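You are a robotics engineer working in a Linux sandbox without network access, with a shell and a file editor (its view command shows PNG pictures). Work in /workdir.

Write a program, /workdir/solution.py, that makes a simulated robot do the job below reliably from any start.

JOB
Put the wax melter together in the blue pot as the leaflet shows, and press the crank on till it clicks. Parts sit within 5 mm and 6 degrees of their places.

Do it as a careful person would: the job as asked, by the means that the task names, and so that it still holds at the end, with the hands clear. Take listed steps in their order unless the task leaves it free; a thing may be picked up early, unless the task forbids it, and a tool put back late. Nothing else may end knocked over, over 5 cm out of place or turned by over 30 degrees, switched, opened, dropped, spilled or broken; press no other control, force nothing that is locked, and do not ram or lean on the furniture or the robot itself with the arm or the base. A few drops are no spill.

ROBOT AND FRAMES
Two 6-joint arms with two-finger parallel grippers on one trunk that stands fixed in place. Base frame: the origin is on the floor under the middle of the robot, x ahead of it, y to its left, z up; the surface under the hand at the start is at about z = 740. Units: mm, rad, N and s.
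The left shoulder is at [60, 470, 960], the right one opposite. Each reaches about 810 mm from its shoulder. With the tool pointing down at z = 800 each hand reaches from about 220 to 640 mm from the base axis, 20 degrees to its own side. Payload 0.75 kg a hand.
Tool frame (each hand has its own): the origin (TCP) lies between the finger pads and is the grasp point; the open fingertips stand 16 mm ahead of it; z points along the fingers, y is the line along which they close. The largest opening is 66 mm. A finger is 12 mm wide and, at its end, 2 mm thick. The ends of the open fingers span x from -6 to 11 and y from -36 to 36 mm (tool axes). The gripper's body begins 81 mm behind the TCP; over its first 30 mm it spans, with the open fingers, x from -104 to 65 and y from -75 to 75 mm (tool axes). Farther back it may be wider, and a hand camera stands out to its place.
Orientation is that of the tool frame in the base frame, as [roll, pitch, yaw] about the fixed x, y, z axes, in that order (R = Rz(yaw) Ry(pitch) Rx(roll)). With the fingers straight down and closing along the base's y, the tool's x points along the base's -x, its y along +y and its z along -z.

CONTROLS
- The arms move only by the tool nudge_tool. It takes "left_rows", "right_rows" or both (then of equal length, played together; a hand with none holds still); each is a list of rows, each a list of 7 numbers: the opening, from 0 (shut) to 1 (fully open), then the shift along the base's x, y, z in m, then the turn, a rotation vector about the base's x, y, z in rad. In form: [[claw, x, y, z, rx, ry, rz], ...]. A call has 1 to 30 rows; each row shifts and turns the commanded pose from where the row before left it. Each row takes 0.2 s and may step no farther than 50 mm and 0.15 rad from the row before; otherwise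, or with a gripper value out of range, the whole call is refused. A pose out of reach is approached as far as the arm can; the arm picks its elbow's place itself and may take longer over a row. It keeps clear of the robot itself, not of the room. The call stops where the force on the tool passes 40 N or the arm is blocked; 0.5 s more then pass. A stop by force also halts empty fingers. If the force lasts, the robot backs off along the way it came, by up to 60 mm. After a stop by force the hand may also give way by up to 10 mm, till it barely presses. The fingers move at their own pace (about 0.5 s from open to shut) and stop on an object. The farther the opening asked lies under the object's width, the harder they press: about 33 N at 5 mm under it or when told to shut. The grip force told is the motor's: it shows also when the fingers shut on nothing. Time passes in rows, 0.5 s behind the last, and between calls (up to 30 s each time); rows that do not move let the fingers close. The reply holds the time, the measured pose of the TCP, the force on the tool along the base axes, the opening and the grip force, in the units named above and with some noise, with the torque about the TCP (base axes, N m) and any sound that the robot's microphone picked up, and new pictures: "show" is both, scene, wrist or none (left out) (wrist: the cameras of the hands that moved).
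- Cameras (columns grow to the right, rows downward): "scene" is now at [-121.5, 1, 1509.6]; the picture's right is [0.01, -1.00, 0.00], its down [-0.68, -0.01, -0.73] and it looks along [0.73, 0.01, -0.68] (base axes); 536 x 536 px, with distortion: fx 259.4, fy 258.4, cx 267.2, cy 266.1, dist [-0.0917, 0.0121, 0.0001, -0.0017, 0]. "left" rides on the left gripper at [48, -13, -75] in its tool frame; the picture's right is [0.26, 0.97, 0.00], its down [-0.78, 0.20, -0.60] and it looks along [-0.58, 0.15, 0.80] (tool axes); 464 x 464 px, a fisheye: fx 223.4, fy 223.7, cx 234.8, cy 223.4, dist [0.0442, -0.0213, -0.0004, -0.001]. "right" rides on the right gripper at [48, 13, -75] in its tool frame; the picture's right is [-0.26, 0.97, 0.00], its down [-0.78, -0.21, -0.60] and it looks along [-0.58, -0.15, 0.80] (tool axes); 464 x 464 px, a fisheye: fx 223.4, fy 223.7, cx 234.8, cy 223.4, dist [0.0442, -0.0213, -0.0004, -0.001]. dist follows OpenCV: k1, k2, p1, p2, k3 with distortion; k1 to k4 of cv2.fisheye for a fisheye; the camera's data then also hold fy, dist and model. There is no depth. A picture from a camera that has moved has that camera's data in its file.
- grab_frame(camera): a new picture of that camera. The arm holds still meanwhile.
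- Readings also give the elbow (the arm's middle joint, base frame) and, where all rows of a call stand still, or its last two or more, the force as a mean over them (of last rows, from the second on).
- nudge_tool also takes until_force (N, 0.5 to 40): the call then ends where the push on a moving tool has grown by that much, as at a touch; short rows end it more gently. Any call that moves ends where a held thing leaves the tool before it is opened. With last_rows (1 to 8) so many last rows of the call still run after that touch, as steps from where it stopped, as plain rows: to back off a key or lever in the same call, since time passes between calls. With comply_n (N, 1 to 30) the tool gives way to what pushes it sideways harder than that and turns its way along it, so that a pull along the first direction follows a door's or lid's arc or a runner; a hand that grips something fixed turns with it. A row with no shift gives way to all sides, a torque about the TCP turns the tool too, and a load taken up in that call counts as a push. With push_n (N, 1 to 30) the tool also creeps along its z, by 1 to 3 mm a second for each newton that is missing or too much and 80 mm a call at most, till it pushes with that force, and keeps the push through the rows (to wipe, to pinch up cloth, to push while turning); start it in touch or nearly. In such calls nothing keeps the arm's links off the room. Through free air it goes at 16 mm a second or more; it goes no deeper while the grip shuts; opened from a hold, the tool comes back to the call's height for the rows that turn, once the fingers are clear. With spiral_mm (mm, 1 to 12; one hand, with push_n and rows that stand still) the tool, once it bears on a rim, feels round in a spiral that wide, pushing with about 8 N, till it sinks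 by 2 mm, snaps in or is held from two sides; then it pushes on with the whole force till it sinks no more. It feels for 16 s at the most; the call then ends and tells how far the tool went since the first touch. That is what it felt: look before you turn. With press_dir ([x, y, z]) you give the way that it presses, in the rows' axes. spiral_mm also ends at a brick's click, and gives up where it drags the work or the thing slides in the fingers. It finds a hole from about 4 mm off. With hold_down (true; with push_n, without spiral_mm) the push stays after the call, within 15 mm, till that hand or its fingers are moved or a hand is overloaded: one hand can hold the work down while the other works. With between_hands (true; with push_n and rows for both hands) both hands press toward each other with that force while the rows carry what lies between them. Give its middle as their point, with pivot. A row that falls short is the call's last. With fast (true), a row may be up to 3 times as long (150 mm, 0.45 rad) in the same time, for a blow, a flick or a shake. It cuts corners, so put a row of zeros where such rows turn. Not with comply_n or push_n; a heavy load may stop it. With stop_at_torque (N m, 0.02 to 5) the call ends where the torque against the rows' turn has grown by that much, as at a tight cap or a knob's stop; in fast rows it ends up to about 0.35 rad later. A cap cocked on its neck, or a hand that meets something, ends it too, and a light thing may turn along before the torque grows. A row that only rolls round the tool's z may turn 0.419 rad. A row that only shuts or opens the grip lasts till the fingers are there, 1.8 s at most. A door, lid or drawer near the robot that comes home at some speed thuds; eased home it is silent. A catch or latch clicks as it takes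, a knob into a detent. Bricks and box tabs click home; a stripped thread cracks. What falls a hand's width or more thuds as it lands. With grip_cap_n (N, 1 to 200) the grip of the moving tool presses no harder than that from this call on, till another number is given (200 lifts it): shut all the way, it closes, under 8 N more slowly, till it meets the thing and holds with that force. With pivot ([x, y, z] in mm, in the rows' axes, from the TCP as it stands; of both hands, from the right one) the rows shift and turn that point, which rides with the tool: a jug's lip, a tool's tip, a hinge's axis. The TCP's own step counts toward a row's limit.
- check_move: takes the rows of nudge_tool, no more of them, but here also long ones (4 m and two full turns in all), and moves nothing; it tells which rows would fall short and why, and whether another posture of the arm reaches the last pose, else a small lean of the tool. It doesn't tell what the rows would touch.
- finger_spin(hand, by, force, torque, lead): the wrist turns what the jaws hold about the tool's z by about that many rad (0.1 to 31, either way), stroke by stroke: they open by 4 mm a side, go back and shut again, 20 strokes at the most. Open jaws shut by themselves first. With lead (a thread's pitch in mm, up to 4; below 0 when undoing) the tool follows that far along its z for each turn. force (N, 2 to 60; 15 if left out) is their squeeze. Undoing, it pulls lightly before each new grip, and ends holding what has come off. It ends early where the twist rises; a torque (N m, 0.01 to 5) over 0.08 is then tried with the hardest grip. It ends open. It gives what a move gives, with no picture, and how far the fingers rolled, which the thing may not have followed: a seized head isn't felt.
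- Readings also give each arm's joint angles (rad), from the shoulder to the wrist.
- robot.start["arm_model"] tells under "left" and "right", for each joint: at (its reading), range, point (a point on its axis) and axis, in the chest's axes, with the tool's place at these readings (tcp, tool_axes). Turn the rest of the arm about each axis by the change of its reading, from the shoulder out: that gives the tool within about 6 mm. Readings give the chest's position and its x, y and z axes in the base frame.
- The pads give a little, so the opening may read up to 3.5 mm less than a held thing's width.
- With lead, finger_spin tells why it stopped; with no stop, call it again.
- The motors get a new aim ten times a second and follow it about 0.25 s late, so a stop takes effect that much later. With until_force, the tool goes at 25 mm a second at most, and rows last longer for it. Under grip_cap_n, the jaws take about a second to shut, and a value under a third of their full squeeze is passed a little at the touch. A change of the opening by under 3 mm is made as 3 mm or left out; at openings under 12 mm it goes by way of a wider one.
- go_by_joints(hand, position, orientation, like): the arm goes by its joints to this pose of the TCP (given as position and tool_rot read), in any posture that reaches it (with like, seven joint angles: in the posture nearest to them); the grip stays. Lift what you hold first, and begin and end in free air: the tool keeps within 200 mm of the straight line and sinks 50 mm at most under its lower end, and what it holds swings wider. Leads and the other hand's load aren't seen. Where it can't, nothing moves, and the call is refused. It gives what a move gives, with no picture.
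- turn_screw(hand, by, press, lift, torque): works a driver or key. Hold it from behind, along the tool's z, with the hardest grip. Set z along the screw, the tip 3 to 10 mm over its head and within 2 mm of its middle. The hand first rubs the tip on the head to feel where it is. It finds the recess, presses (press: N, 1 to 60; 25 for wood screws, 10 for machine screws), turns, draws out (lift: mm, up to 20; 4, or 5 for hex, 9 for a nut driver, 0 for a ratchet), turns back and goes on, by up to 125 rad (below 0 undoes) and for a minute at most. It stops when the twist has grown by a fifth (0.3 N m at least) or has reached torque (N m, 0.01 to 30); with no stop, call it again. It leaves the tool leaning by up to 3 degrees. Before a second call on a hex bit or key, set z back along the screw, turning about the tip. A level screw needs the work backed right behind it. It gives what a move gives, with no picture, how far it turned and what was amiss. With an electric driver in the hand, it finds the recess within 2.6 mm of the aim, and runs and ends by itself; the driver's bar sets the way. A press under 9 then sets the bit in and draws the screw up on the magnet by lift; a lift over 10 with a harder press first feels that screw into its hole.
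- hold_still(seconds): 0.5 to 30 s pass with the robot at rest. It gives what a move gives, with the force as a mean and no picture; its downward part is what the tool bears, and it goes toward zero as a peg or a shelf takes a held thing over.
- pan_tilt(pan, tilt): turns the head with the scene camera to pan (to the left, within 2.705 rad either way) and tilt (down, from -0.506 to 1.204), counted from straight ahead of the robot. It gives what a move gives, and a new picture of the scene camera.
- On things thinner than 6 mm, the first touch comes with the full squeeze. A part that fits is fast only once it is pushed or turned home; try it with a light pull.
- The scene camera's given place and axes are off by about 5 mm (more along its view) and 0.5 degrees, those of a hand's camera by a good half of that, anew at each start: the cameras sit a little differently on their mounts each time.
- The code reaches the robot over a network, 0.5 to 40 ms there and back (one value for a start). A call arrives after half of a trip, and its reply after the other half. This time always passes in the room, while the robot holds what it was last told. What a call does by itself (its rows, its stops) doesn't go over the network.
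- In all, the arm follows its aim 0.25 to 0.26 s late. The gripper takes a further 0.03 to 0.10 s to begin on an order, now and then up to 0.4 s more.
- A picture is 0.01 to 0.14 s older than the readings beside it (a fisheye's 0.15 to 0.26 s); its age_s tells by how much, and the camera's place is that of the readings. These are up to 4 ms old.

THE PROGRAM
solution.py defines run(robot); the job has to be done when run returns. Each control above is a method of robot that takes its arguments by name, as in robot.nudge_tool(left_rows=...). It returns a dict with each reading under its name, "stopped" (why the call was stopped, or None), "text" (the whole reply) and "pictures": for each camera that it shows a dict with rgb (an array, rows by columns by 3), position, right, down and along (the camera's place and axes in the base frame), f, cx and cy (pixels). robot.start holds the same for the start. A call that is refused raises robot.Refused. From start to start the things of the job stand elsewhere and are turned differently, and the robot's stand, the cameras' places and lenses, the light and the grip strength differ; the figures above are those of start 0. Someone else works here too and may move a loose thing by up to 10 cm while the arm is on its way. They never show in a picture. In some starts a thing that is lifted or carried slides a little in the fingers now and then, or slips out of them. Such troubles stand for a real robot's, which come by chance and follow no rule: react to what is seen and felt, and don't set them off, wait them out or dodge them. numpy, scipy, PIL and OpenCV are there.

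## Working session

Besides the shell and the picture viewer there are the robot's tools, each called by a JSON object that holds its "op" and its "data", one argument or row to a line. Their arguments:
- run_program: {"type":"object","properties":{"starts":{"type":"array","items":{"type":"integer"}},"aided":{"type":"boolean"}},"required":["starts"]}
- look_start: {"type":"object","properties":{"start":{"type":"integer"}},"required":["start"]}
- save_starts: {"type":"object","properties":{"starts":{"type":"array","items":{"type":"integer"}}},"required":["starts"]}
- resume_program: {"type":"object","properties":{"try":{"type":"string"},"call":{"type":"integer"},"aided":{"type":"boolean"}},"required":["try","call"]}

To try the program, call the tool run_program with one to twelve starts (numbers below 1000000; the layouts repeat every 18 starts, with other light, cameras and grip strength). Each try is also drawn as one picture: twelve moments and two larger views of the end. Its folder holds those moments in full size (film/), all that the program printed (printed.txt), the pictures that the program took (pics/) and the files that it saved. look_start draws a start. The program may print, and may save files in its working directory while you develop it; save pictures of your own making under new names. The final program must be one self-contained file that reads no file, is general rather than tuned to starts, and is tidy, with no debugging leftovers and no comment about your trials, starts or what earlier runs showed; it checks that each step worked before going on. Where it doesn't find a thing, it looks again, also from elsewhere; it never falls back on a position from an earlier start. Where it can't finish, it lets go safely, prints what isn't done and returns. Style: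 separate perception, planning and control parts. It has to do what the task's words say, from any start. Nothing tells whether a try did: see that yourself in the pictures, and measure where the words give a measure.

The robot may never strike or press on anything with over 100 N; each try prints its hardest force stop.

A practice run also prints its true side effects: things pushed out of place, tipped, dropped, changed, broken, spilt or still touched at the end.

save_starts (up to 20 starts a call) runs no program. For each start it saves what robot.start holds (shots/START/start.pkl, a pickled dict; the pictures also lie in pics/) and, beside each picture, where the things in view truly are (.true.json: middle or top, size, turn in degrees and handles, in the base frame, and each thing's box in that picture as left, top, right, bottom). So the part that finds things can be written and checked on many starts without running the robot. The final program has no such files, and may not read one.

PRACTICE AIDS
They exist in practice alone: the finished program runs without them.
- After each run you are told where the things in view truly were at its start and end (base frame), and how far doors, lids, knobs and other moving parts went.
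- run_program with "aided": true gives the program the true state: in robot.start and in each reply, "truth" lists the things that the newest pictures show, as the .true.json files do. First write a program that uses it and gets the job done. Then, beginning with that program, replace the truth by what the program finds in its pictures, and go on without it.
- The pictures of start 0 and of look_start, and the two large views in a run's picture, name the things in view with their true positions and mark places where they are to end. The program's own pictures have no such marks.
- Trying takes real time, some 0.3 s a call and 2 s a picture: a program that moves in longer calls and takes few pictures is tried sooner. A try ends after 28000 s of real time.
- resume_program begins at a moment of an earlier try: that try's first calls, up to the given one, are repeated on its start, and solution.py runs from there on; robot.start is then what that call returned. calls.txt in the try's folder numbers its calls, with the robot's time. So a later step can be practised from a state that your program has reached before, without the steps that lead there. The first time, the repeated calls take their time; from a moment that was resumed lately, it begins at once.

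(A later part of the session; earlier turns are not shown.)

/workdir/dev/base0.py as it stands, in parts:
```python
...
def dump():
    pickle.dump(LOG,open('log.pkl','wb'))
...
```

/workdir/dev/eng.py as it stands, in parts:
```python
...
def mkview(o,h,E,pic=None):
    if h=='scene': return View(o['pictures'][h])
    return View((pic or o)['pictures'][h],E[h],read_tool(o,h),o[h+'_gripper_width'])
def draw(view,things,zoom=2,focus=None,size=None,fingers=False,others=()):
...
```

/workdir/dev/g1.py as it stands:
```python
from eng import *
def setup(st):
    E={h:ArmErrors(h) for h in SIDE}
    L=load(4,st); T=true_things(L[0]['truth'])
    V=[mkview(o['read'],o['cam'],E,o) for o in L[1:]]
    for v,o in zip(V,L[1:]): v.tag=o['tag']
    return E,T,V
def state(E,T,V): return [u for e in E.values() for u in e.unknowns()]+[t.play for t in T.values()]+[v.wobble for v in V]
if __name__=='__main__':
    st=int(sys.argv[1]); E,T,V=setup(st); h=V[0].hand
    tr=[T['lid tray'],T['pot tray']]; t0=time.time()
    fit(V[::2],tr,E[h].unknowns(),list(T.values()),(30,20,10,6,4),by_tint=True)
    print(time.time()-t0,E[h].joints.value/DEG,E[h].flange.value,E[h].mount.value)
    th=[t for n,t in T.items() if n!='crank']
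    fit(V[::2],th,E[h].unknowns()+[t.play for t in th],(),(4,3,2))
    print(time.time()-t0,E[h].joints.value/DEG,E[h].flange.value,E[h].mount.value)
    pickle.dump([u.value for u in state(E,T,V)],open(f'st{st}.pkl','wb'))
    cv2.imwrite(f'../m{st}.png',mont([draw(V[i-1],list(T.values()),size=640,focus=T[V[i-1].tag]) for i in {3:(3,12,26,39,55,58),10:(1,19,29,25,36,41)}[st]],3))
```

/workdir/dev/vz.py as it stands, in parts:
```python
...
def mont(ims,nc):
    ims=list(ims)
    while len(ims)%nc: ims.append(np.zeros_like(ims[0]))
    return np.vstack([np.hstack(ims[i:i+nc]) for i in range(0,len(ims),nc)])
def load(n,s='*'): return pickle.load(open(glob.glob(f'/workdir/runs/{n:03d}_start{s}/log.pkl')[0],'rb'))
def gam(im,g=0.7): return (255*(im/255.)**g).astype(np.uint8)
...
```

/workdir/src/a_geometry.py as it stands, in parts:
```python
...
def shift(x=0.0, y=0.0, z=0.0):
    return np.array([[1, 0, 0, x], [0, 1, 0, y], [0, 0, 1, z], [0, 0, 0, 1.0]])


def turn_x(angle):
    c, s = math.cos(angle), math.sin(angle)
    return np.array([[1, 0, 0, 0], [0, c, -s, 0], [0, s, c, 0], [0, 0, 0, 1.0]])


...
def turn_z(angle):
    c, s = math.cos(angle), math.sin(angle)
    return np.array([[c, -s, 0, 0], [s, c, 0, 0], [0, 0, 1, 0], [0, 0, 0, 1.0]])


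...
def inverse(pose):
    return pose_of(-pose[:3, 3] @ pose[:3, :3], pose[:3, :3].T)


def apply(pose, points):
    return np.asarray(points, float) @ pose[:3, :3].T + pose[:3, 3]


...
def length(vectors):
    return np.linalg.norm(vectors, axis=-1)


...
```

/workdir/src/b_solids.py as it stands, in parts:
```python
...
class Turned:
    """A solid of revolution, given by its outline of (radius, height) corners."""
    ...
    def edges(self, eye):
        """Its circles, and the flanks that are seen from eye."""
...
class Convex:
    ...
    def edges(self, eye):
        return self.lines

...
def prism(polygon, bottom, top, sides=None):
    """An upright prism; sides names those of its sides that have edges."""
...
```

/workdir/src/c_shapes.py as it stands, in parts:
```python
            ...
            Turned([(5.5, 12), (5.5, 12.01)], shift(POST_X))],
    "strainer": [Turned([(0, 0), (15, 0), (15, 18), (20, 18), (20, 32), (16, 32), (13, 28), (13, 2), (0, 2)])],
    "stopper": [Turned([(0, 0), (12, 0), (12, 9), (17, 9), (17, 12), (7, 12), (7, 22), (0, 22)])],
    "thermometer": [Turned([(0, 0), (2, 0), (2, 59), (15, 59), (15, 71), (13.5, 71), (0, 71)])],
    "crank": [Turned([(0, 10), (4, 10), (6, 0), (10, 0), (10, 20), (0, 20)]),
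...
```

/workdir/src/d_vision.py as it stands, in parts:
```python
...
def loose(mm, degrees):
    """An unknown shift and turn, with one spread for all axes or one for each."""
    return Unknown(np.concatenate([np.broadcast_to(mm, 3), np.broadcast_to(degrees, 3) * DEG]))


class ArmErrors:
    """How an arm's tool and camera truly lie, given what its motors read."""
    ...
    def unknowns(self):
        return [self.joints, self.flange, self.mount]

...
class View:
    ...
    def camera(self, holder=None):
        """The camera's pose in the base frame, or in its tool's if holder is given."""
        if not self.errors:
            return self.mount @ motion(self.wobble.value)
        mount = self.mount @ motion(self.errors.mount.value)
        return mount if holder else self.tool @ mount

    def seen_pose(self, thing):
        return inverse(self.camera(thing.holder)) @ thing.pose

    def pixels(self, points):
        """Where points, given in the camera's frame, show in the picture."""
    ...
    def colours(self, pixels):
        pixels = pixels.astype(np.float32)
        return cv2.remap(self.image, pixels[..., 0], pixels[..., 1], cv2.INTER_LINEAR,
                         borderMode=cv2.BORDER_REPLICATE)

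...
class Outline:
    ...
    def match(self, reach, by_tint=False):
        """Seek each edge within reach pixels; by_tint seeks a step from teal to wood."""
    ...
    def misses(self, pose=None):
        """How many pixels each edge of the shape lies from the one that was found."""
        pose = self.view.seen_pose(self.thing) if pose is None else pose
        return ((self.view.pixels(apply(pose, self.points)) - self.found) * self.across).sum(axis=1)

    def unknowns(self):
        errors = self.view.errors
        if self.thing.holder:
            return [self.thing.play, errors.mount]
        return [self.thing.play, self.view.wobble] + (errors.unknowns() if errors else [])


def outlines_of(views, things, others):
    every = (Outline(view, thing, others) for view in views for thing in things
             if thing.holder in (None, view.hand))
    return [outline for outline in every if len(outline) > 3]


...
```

View /workdir/m3.png

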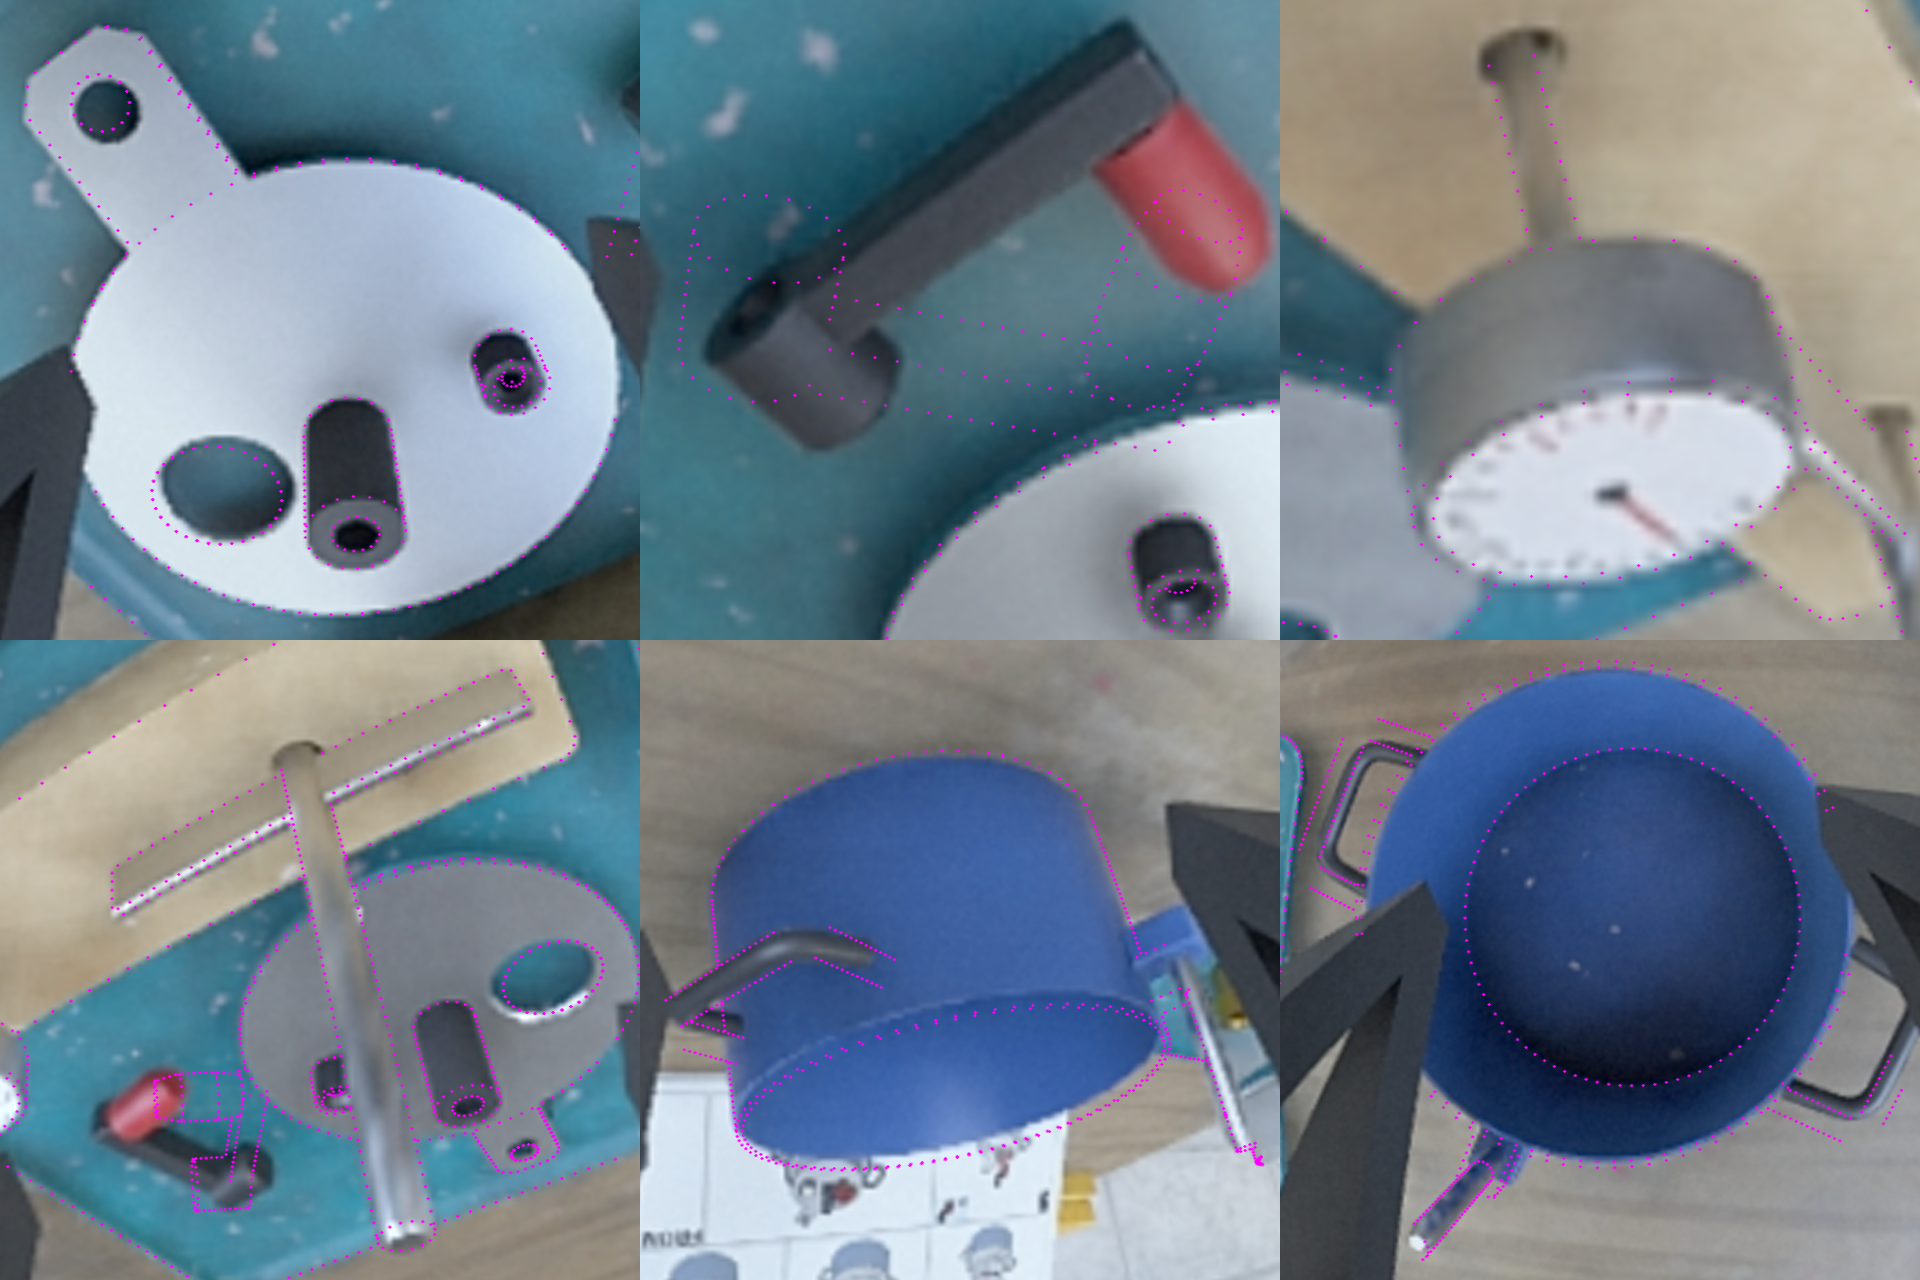

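View /workdir/m10.png

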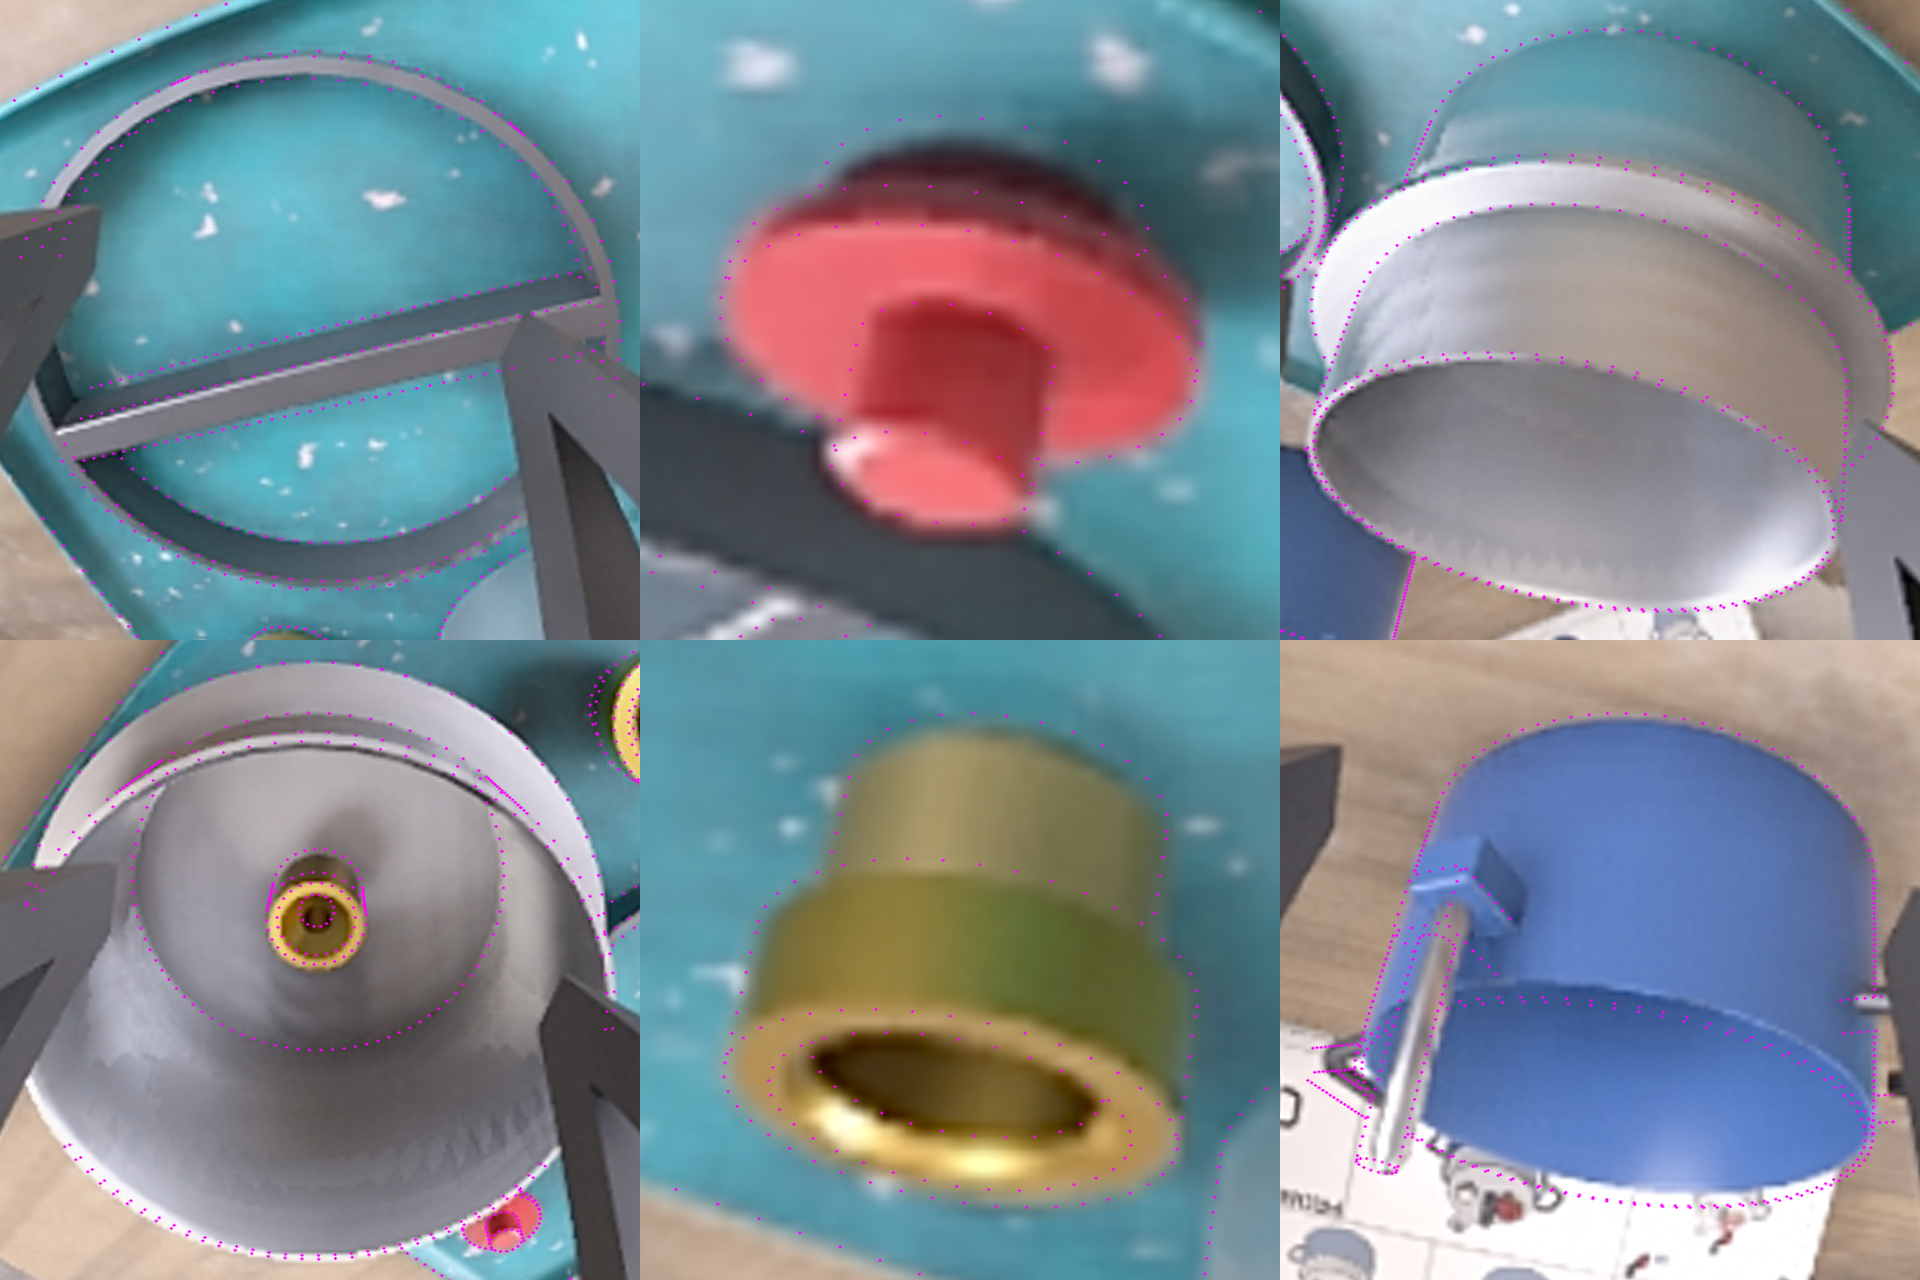

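```bash
cd /workdir/dev && cat > dims.py <<'EOF'
from g1 import *
def shapes(n,P):
    g=type('P',(),P)
    if n=='tray': return [Rim(g.hx,g.hy,g.r,g.z)]
    if n=='block': return [box((-g.hx,g.hx),(-g.hy,g.hy),(0,g.z),()),Rim(g.hx,g.hy,g.r,g.z)]
    if n=='pot': return [Turned([(0,0),(g.R0,0),(g.R,g.H),(g.R-2,g.H),(g.Ri,3),(0,3)]),Turned([(g.pr,g.b1),(g.pr,g.ph),(g.pt,135),(0,135)],shift(g.px)),box((g.R,g.bx),(-g.by,g.by),(g.b0,g.b1),(0,1,2))]+[rod((-20,s*g.hy,g.hz),(20,s*g.hy,g.hz),g.hr) for s in(-1,1)]+[rod((x,s*72,g.hz),(x,s*98,g.hz),g.hr) for s in(-1,1) for x in(-g.hx,g.hx)]
    if n=='trivet': return [Turned([(g.R,0),(g.R,g.H),(g.Ri,g.H),(g.Ri,0)]),box((-g.w,g.w),(-64,64),(g.b0,g.b1),(1,3))]
    if n=='wax pot': return [Turned([(0,0),(g.R0,0),(g.R,g.f0),(g.F,g.f0),(g.F,g.f1),(g.R,g.f1),(g.R,g.H),(g.Ri,g.H),(g.Ri,2),(0,2)]),Turned([(g.br0,2),(g.br,g.bh),(g.bi,g.bh),(g.bb,g.bz)])]
    if n=='stirrer': return [Turned([(0,0),(g.r,0),(g.r,g.H),(0,g.H)]),box((-g.t,g.t),(4,g.L),(g.z0,g.z1),(1,2,3)),box((-g.t,g.t),(-g.L,-4),(g.z0,g.z1),(0,1,3))]
    if n=='lid': return [Turned([(0,0),(50,0),(50,g.z-2),(g.R,g.z-2),(g.R,g.z),(0,g.z)]),Turned([(g.hr,g.z),(g.hr,g.H),(g.hi,g.H),(g.hi,g.z)]),Turned([(g.pr,g.z),(g.pr,g.z+.01)],shift(y=g.py)),Turned([(g.br,g.z),(g.br,g.bh),(g.bi,g.bh),(2.5,g.bh-4)],shift(y=g.by)),prism([(63,-g.w),(g.L-g.c,-g.w),(g.L,g.c-g.w),(g.L,g.w-g.c),(g.L-g.c,g.w),(63,g.w)],g.z-2,g.z,range(5)),Turned([(g.tr,g.z),(g.tr,g.z+.01)],shift(g.px))]
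    if n=='strainer': return [Turned([(0,0),(g.r0,0),(g.r,g.c),(g.r,g.z),(g.R,g.z),(g.R,g.H),(g.m,g.H),(g.ri,g.zi),(g.ri,2),(0,2)])]
    if n=='stopper': return [Turned([(0,0),(g.r0,0),(g.r,g.z0),(g.R,g.z0),(g.R,g.z1),(g.k,g.z1),(g.k,g.H),(0,g.H)])]
    if n=='thermometer': return [Turned([(0,0),(g.r,0),(g.r,g.z),(g.R,g.z),(g.R,g.H),(g.f,g.H),(0,g.H)])]
    if n=='crank': return [Turned([(0,10),(4,10),(g.m,0),(g.R,0),(g.R,g.H),(0,g.H)]),box((g.L,-9),(-g.w,g.w),(g.z0,g.z1),(0,2,3)),Turned([(g.k0,g.z1),(g.k1,g.kz),(g.k2,g.kh),(0,g.kh)],shift(g.kx))]
D={'tray':dict(hx=150,hy=125,r=25,z=12),'block':dict(hx=27.5,hy=85,r=6,z=32),
'pot':dict(R0=73,R=74.5,H=85,Ri=72,pr=4,ph=131,pt=2.5,px=88,bx=97,by=8,b0=60,b1=72,hy=106,hz=71,hr=3.5,hx=28),
'trivet':dict(R=68.5,H=15,Ri=64,w=5,b0=0,b1=15),
'wax pot':dict(R0=60,R=60,f0=58,f1=60,F=70.5,H=95,Ri=58,br0=13,br=14,bh=25,bi=11,bb=5,bz=18),
'stirrer':dict(r=4,H=142,t=1,L=47,z0=30,z1=45),
'lid':dict(R=64,z=12,hr=10,H=45,hi=4.8,pr=16,py=35,br=6.5,bh=24,bi=4.5,by=-39,w=13,L=102,c=6,tr=5.5,px=88),
'strainer':dict(r0=12,r=14.5,c=3,z=20,R=20,H=32,m=15,ri=12,zi=29),
'stopper':dict(r0=10,r=11.5,z0=8,z1=11,R=17,k=6.5,H=22),
'thermometer':dict(r=2,z=59,R=15,H=71,f=13.5),
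'crank':dict(m=6,R=10,H=20,L=-61,w=6,z0=0,z1=9,k0=7,k1=7,kz=29,k2=4,kh=36,kx=-55)}
def score(V,t,T):
    s=w=0
    for o in outlines_of(V,[t],T):
        line=o.pixels[:,None]+np.array([-.6,.6])[:,None]*o.across[:,None]
        c=o.view.colours(line); g=length(c[:,0]-c[:,1])**0.7
        s+=(g*o.weight).sum(); w+=o.weight.sum()
    return s/w
def dimfit(V,t,T,P,reach,keys):
    """Gauss-Newton on dimensions; the slope of each sample is taken to the nearest sample of the changed shape"""
    t.solids=shapes(t.name,P); OL=outlines_of(V,[t],T)
    J=[];r=[];w=[]
    for o in OL: o.match(reach)
    def allcurves(o,solids):
        pose=o.view.seen_pose(t); cs=[c for s in solids for c in s.edges(inverse(pose)[:3,3])]; return pose,cs
    cols=[]
    for k in keys:
        S=shapes(t.name,dict(P,**{k:P[k]+0.003})); col=[]
        for o in OL:
            pose,cs=allcurves(o,S); _,c0=allcurves(o,t.solids); d=np.zeros(len(o))
            if len(cs)==len(c0):
              for ci in np.unique(o.curve):
                if len(cs[ci])!=len(c0[ci]) or np.allclose(cs[ci],c0[ci],atol=1e-7,rtol=0): continue
                m=o.curve==ci; idx=cKDTree(c0[ci][:,:3]).query(o.points[m])[1]
                d[m]=((o.view.pixels(apply(pose,cs[ci][idx,:3]))-o.pixels[m])*o.across[m]).sum(1)/0.003
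            col.append(d)
        cols.append(np.concatenate(col))
    J=np.array(cols).T; r=np.concatenate([o.misses() for o in OL]); w=np.concatenate([o.trust for o in OL]); st=np.zeros(len(keys)); tol=max(.35*reach,.6)
    for _ in range(5):
        W=w/(1+((r+J@st)/tol)**2)**1.5/tol**2; H=(J.T*W)@J+np.eye(len(keys))*3; st=-np.linalg.solve(H,(J.T*W)@r)
    for k,x in zip(keys,st): P[k]+=x
    t.solids=shapes(t.name,P)
    return np.sqrt(np.diag(np.linalg.inv(H)))
if __name__=='__main__':
    st=int(sys.argv[1]); E,T,V=setup(st); h=V[0].hand
    for u,v in zip(state(E,T,V),pickle.load(open(f'st{st}.pkl','rb'))): u.value=v
    for t in T.values(): t.solids=shapes(t.name,D[t.name])
    TT=list(T.values())
    if st==3:
        c=T['crank']; Vc=[v for v in V if v.tag=='crank']; best=[]
        for side in(-1,1):
            for y in range(0,360,10):
                c.put(shift(465,-377,753)@turn_z(y*DEG)@turn_x(side*88*DEG)@shift(26,0,-18)); best.append((score(Vc[:4],c,[]),c.pose))
        c.put(max(best,key=lambda b:b[0])[1],loose(5,5),pivot=(465,-377,753)); fit(Vc,[c],[c.play],TT,(12,8,6,4,3,2))
    names=sorted({v.tag for v in V})+['lid tray' if st==3 else 'pot tray']
    th=[T[n] for n in names]
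    for reach in (3,2.5,2,2):
        fit(V,th,E[h].unknowns()+[t.play for t in th]+[v.wobble for v in V],TT,(reach,))
        for n in names:
            t=T[n]; Vt=[v for v in V if v.tag==n] or V[::2]
            for _ in range(2): sd=dimfit(Vt,t,TT,D[t.name],reach,list(D[t.name]))
            if reach==2: print(t.name,' '.join(f'{k}={x:.2f}({s:.2f})' for (k,x),s in zip(D[t.name].items(),sd)))
    if st==3: print(T['crank'].pose)
    pickle.dump((D,{n:t.pose for n,t in T.items()},[u.value for u in state(E,{},V)]),open(f'dims{st}.pkl','wb'))
    cv2.imwrite(f'../m{st}.png',mont([draw(V[i-1],TT,size=500,focus=T[V[i-1].tag]) for i in {3:(3,12,15,18,55,58),10:(1,19,29,25,36,41)}[st]],3))
EOF
export OMP_NUM_THREADS=1; (python3 dims.py 3 > o3.txt 2>&1 &  python3 dims.py 10 > o10.txt 2>&1; wait); tail -n 12 o3.txt; tail -n 6 o10.txt
```

```text
tray hx=149.53(0.03) hy=125.16(0.03) r=26.60(0.17) z=12.08(0.04)
crank m=5.12(0.22) R=9.81(0.05) H=19.02(0.09) L=-61.46(0.10) w=6.31(0.08) z0=-0.01(0.05) z1=9.23(0.05) k0=7.50(0.09) k1=8.28(0.08) kz=30.27(0.21) k2=5.54(0.14) kh=35.70(0.08) kx=-54.10(0.04)
thermometer r=2.04(0.08) z=58.54(0.15) R=14.59(0.07) H=71.28(0.10) f=13.84(0.58)
lid R=64.20(0.03) z=11.51(0.05) hr=9.77(0.03) H=45.72(0.08) hi=4.44(0.05) pr=16.67(0.04) py=34.08(0.06) br=6.73(0.07) bh=24.66(0.16) bi=5.47(0.19) by=-39.11(0.07) w=14.22(0.06) L=102.33(0.12) c=6.14(0.22) tr=5.84(0.06) px=88.15(0.10)
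stirrer r=3.96(0.02) H=141.62(0.09) t=1.23(0.07) L=46.92(0.18) z0=29.51(0.19) z1=43.53(0.21)
block hx=27.82(0.04) hy=85.52(0.08) r=5.33(0.27) z=32.01(0.06)
pot R0=74.83(0.08) R=75.33(0.08) H=84.71(0.10) Ri=72.68(0.07) pr=3.76(0.05) ph=130.49(0.25) pt=2.23(0.18) px=88.39(0.09) bx=96.22(0.19) by=7.96(0.12) b0=59.55(0.25) b1=73.59(0.16) hy=105.19(0.06) hz=70.82(0.07) hr=2.51(0.03) hx=24.77(0.06)
tray hx=149.40(0.03) hy=125.20(0.03) r=26.55(0.17) z=12.04(0.04)
[[   0.98    0.04   -0.21  490.09]
 [   0.21    0.05    0.98 -385.79]
 [   0.05   -1.      0.04  754.57]
 [   0.      0.      0.      1.  ]]
stopper r0=9.65(0.26) r=11.50(0.58) z0=8.34(0.20) z1=11.37(0.08) R=17.06(0.04) k=6.97(0.05) H=21.46(0.12)
trivet R=68.87(0.02) H=14.73(0.05) Ri=65.65(0.02) w=4.79(0.02) b0=-0.01(0.08) b1=13.99(0.05)
pot R0=73.74(0.09) R=75.09(0.09) H=84.56(0.10) Ri=72.55(0.08) pr=3.75(0.05) ph=131.95(0.22) pt=2.25(0.12) px=87.67(0.08) bx=96.68(0.24) by=9.23(0.16) b0=61.03(0.25) b1=72.63(0.19) hy=104.46(0.06) hz=71.65(0.07) hr=2.45(0.04) hx=25.96(0.07)
wax pot R0=59.38(0.08) R=59.87(0.02) f0=59.58(0.07) f1=59.58(0.07) F=70.53(0.02) H=94.79(0.06) Ri=58.17(0.03) br0=12.58(0.09) br=12.90(0.05) bh=29.45(0.12) bi=12.90(0.05) bb=5.84(0.10) bz=18.64(0.29)
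strainer r0=11.87(0.47) r=15.25(0.19) c=3.20(0.34) z=19.79(0.18) R=19.95(0.05) H=31.80(0.11) m=14.86(0.13) ri=13.07(0.11) zi=29.27(0.21)
tray hx=148.70(0.03) hy=123.88(0.04) r=24.60(0.20) z=12.96(0.05)
```

View /workdir/m3.png

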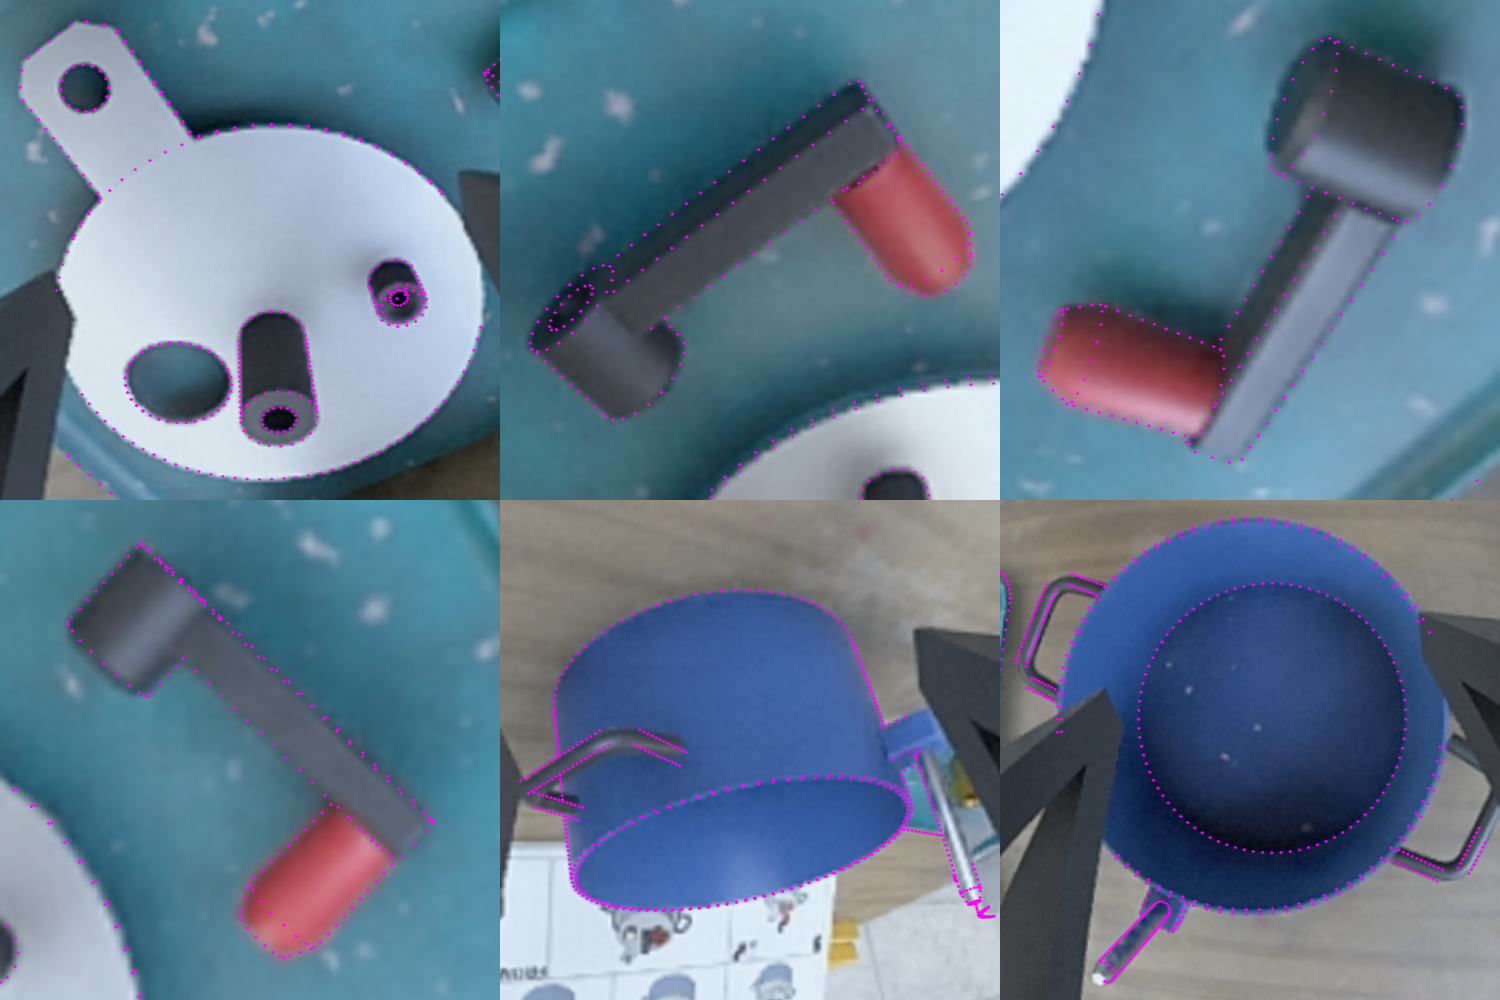

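View /workdir/m10.png

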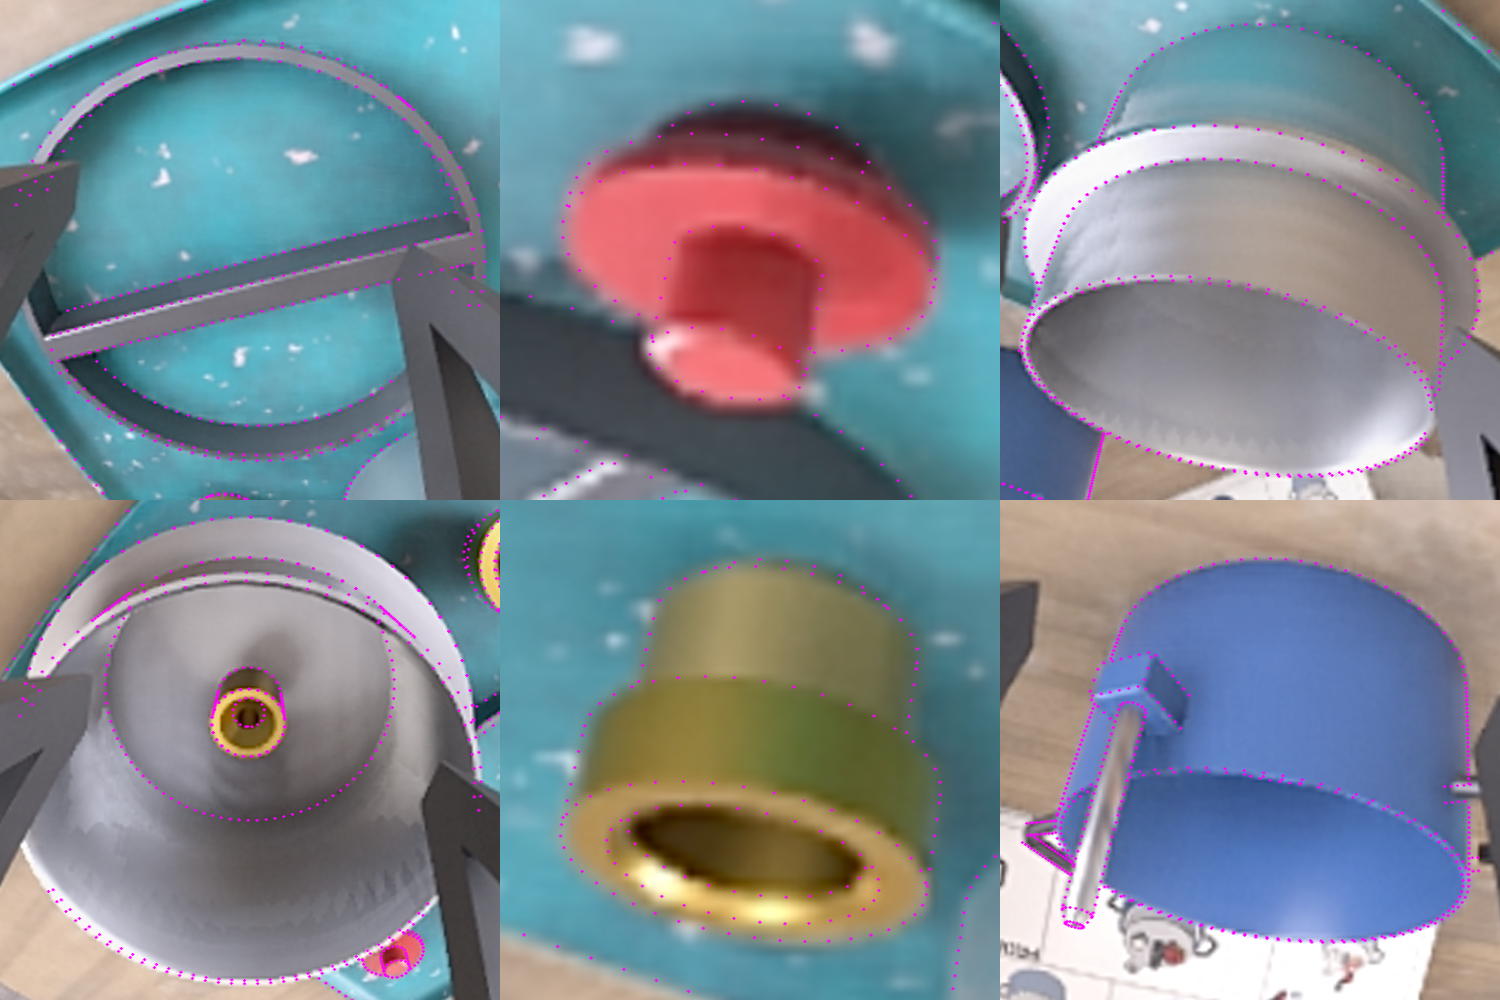

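```bash
cd /workdir/dev && cat > f1.py <<'EOF'
from eng import *
L=[o for o in load(6,3) if o['tag']=='finger']
print([o['right_gripper_width'] for o in L])
ims=[]
for o in (L[0],L[2],L[3],L[4]):
    im=gam(o['pictures']['right']['rgb'][...,::-1],0.55)[150:,:]
    im=cv2.resize(im,None,fx=2,fy=2,interpolation=cv2.INTER_CUBIC)
    for x in range(0,464,50): cv2.putText(im,str(x),(2*x,12),0,0.4,(0,255,255)); cv2.line(im,(2*x,0),(2*x,20),(0,255,255))
    for y in range(150,464,50): cv2.putText(im,str(y),(0,2*(y-150)),0,0.4,(0,255,255)); cv2.line(im,(0,2*(y-150)),(30,2*(y-150)),(0,255,255))
    ims.append(im)
cv2.imwrite('../m1.png',mont(ims,2))
EOF
python3 f1.py
```

```text
[65.9, 49.9, 33.1, 17.2, 0.0]
```

View /workdir/m1.png

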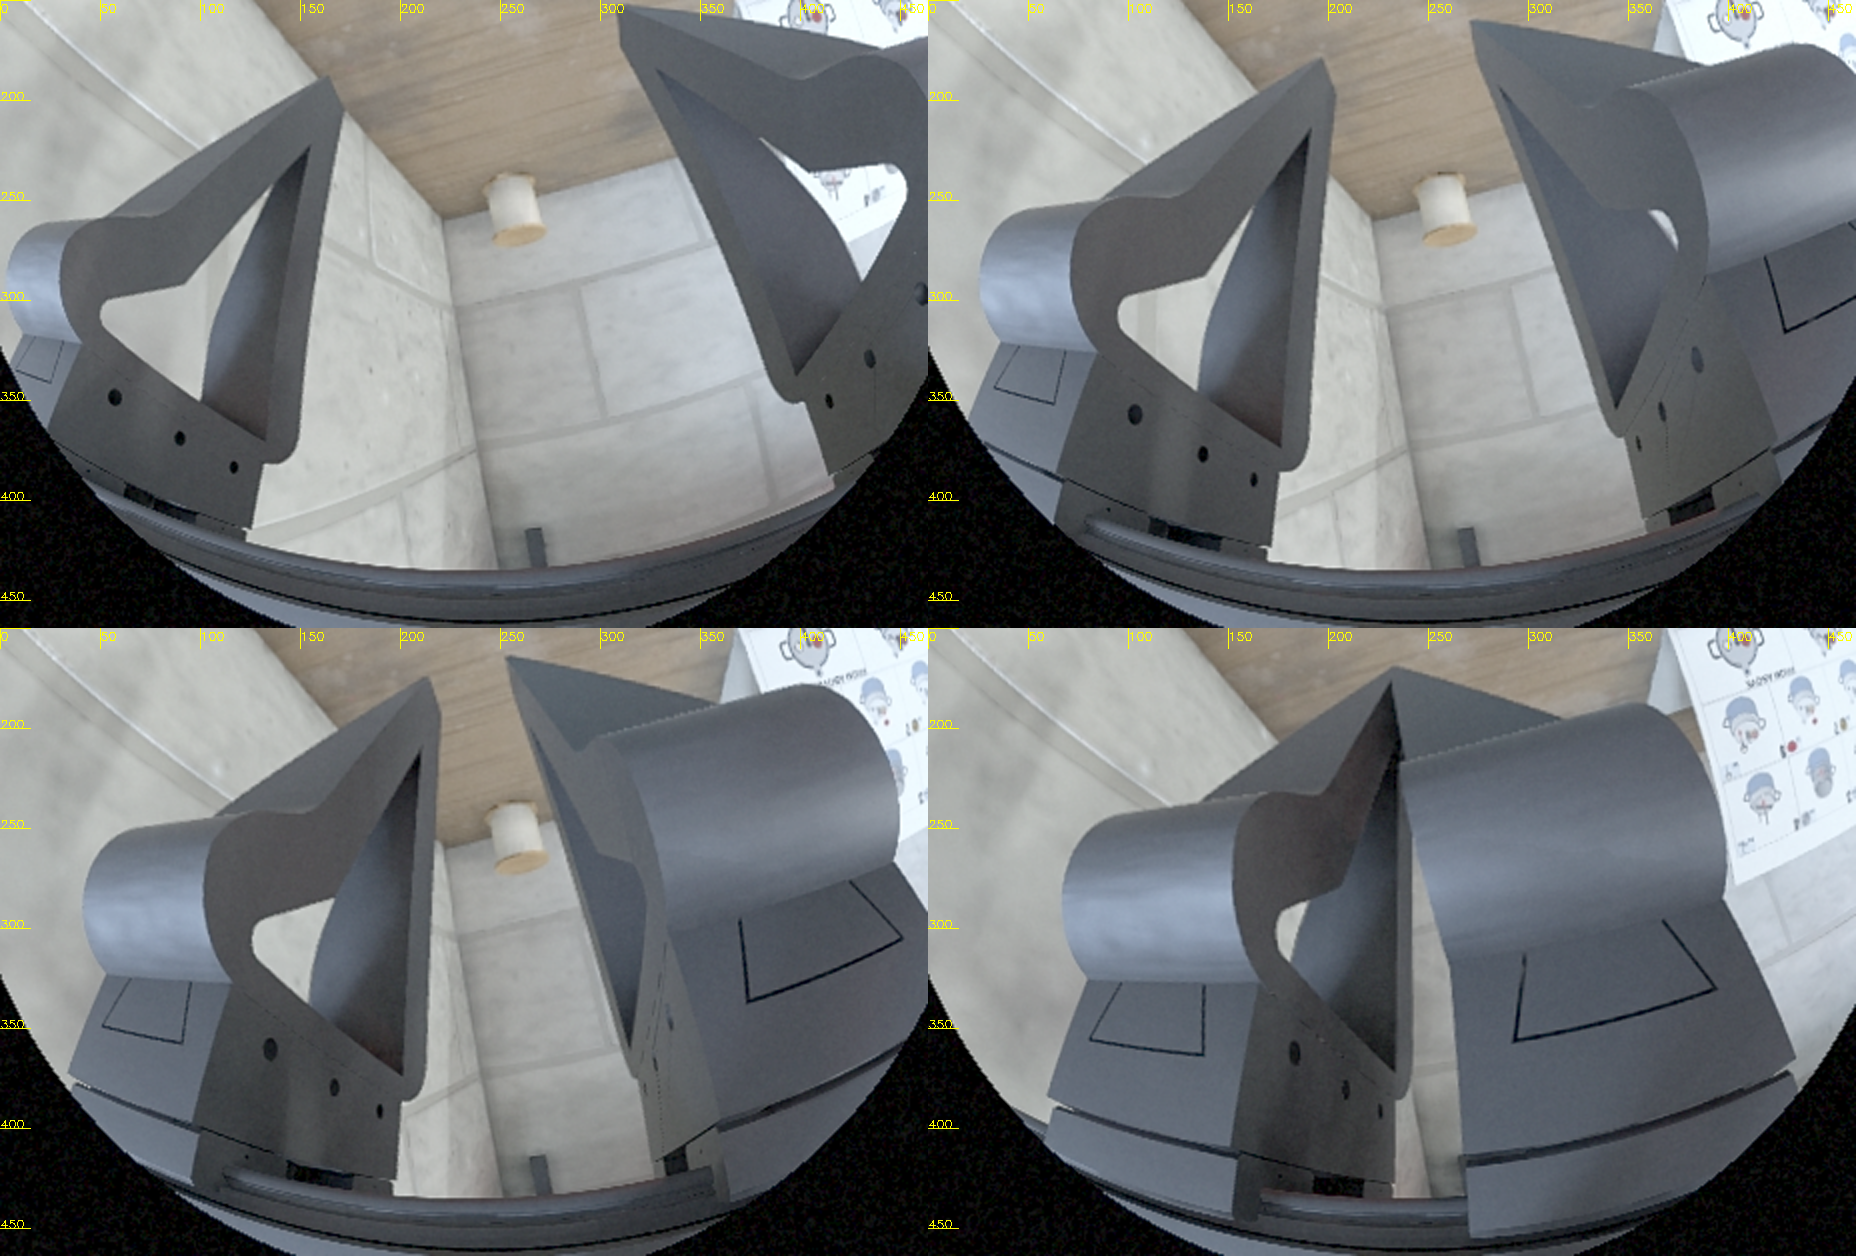

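```bash
cd /workdir/dev && cat > f2.py <<'EOF'
from eng import *
from scipy.optimize import least_squares
L=[o for o in load(6,3) if o['tag']=='finger']; L=[L[0],L[2],L[3],L[4]]
E={h:ArmErrors(h) for h in SIDE}
V=[mkview(o,'right',E) for o in L]
print(V[0].mount)
O=[(0,0),(928,0),(0,628),(928,628)]
pts={'A':[(0,-1,330,76),(0,1,619,5),(1,-1,1323,59),(1,1,1472,20),(2,-1,430,677),(2,1,508,656),(3,1,1394,667)],
'B':[(0,-1,344,111),(0,1,620,45),(1,-1,1335,92),(1,1,1476,60),(2,-1,441,713)],
'C':[(0,-1,297,445),(0,1,775,388),(1,-1,1306,455),(2,-1,424,1085)],
'D':[(0,-1,158,215),(0,1,800,79),(1,-1,1173,197),(1,1,1585,107),(2,-1,305,813),(2,1,578,750)],
'E':[(0,-1,311,146),(0,1,657,69),(1,-1,1312,128),(1,1,1499,86),(2,-1,421,752)],
'E2':[(0,-1,267,441),(0,1,797,376),(1,-1,1282,447),(1,1,1617,408),(2,-1,404,1077),(2,1,631,1049)],
'hole':[(0,-1,180,438),(0,1,869,358),(1,-1,1203,454),(1,1,1662,411),(2,-1,334,1087)],
'K':[(0,-1,80,343),(1,-1,1097,352),(1,1,1705,276),(2,-1,231,984),(2,1,667,932),(3,-1,1258,983),(3,1,1450,960)],
'K2':[(1,-1,1000,342),(2,-1,106,974),(2,1,895,862),(3,-1,1087,978),(3,1,1724,900)],
'base_out':[(2,-1,69,1074),(3,-1,1048,1097),(3,1,1796,1057)],
'base_in':[(2,-1,199,1125),(2,1,717,1122),(3,-1,1234,1147),(3,1,1463,1153)]}
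def px(v,s,w,p): return v.pixels(apply(inverse(v.camera('right')),[p[0],s*(p[1]+w/2),p[2]]))
def res(x):
    E['right'].mount.value=x[:6]; r=list(x[:6]/E['right'].mount.spread)
    for i,obs in enumerate(pts.values()):
        for k,s,u,v in obs: r+=list(px(V[k],s,L[k]['right_gripper_width'],x[6+3*i:9+3*i])-((u-O[k][0])/2-.25,(v-O[k][1])/2+150-.25))
    return np.array(r)
s=least_squares(res,np.r_[np.zeros(6),np.tile([10,5,-20.],len(pts))],loss='soft_l1')
print(s.x[:3],s.x[3:6]/DEG,np.std(s.fun))
for i,k in enumerate(pts): print(k,s.x[6+3*i:9+3*i])
x=s.x
P=x[6:].reshape(-1,3)
# inner plane
A=np.c_[np.ones(8),P[:8,0],P[:8,2]]; c=np.linalg.lstsq(A,P[:8,1],rcond=None)[0]; print('plane',c)
xs,zs=np.meshgrid(np.arange(-30,60,.125),np.arange(-85,25,.125))
Q=np.stack([xs,-(c[0]+c[1]*xs+c[2]*zs+33),zs],-1)
im=(V[0].colours(V[0].pixels(apply(inverse(V[0].camera('right')),Q)))[...,::-1]*255).astype(np.uint8).copy()
for a in range(-30,60,10): cv2.line(im,(8*(a+30),0),(8*(a+30),880),(0,200,200)); cv2.putText(im,str(a),(8*(a+30),12),0,.4,(0,0,255))
for a in range(-80,25,10): cv2.line(im,(0,8*(a+85)),(720,8*(a+85)),(0,200,200)); cv2.putText(im,str(a),(0,8*(a+85)),0,.4,(0,0,255))
cv2.imwrite('../m1.png',im)
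EOF
python3 f2.py
```

```text
[[ -0.26  -0.77  -0.58  47.96]
 [  0.97  -0.21  -0.16  13.07]
 [  0.    -0.6    0.8  -74.36]
 [  0.     0.     0.     1.  ]]
[-3.07  0.26  0.28] [ 0.04  0.23 -0.09] 1.2097552384388086
A [11.96  0.2  15.55]
B [ 3.68 -0.51 13.3 ]
C [-22.11   7.17 -54.91]
D [ 23.75   5.59 -40.25]
E [ 5.98  1.73 -3.57]
E2 [-13.66   7.26 -56.23]
hole [  4.2    7.57 -62.95]
K [ 23.46   7.2  -60.28]
K2 [ 23.81  25.12 -60.49]
base_out [ 23.57  25.06 -72.11]
base_in [ 23.35   6.67 -72.06]
plane [ 1.39 -0.   -0.1 ]
```

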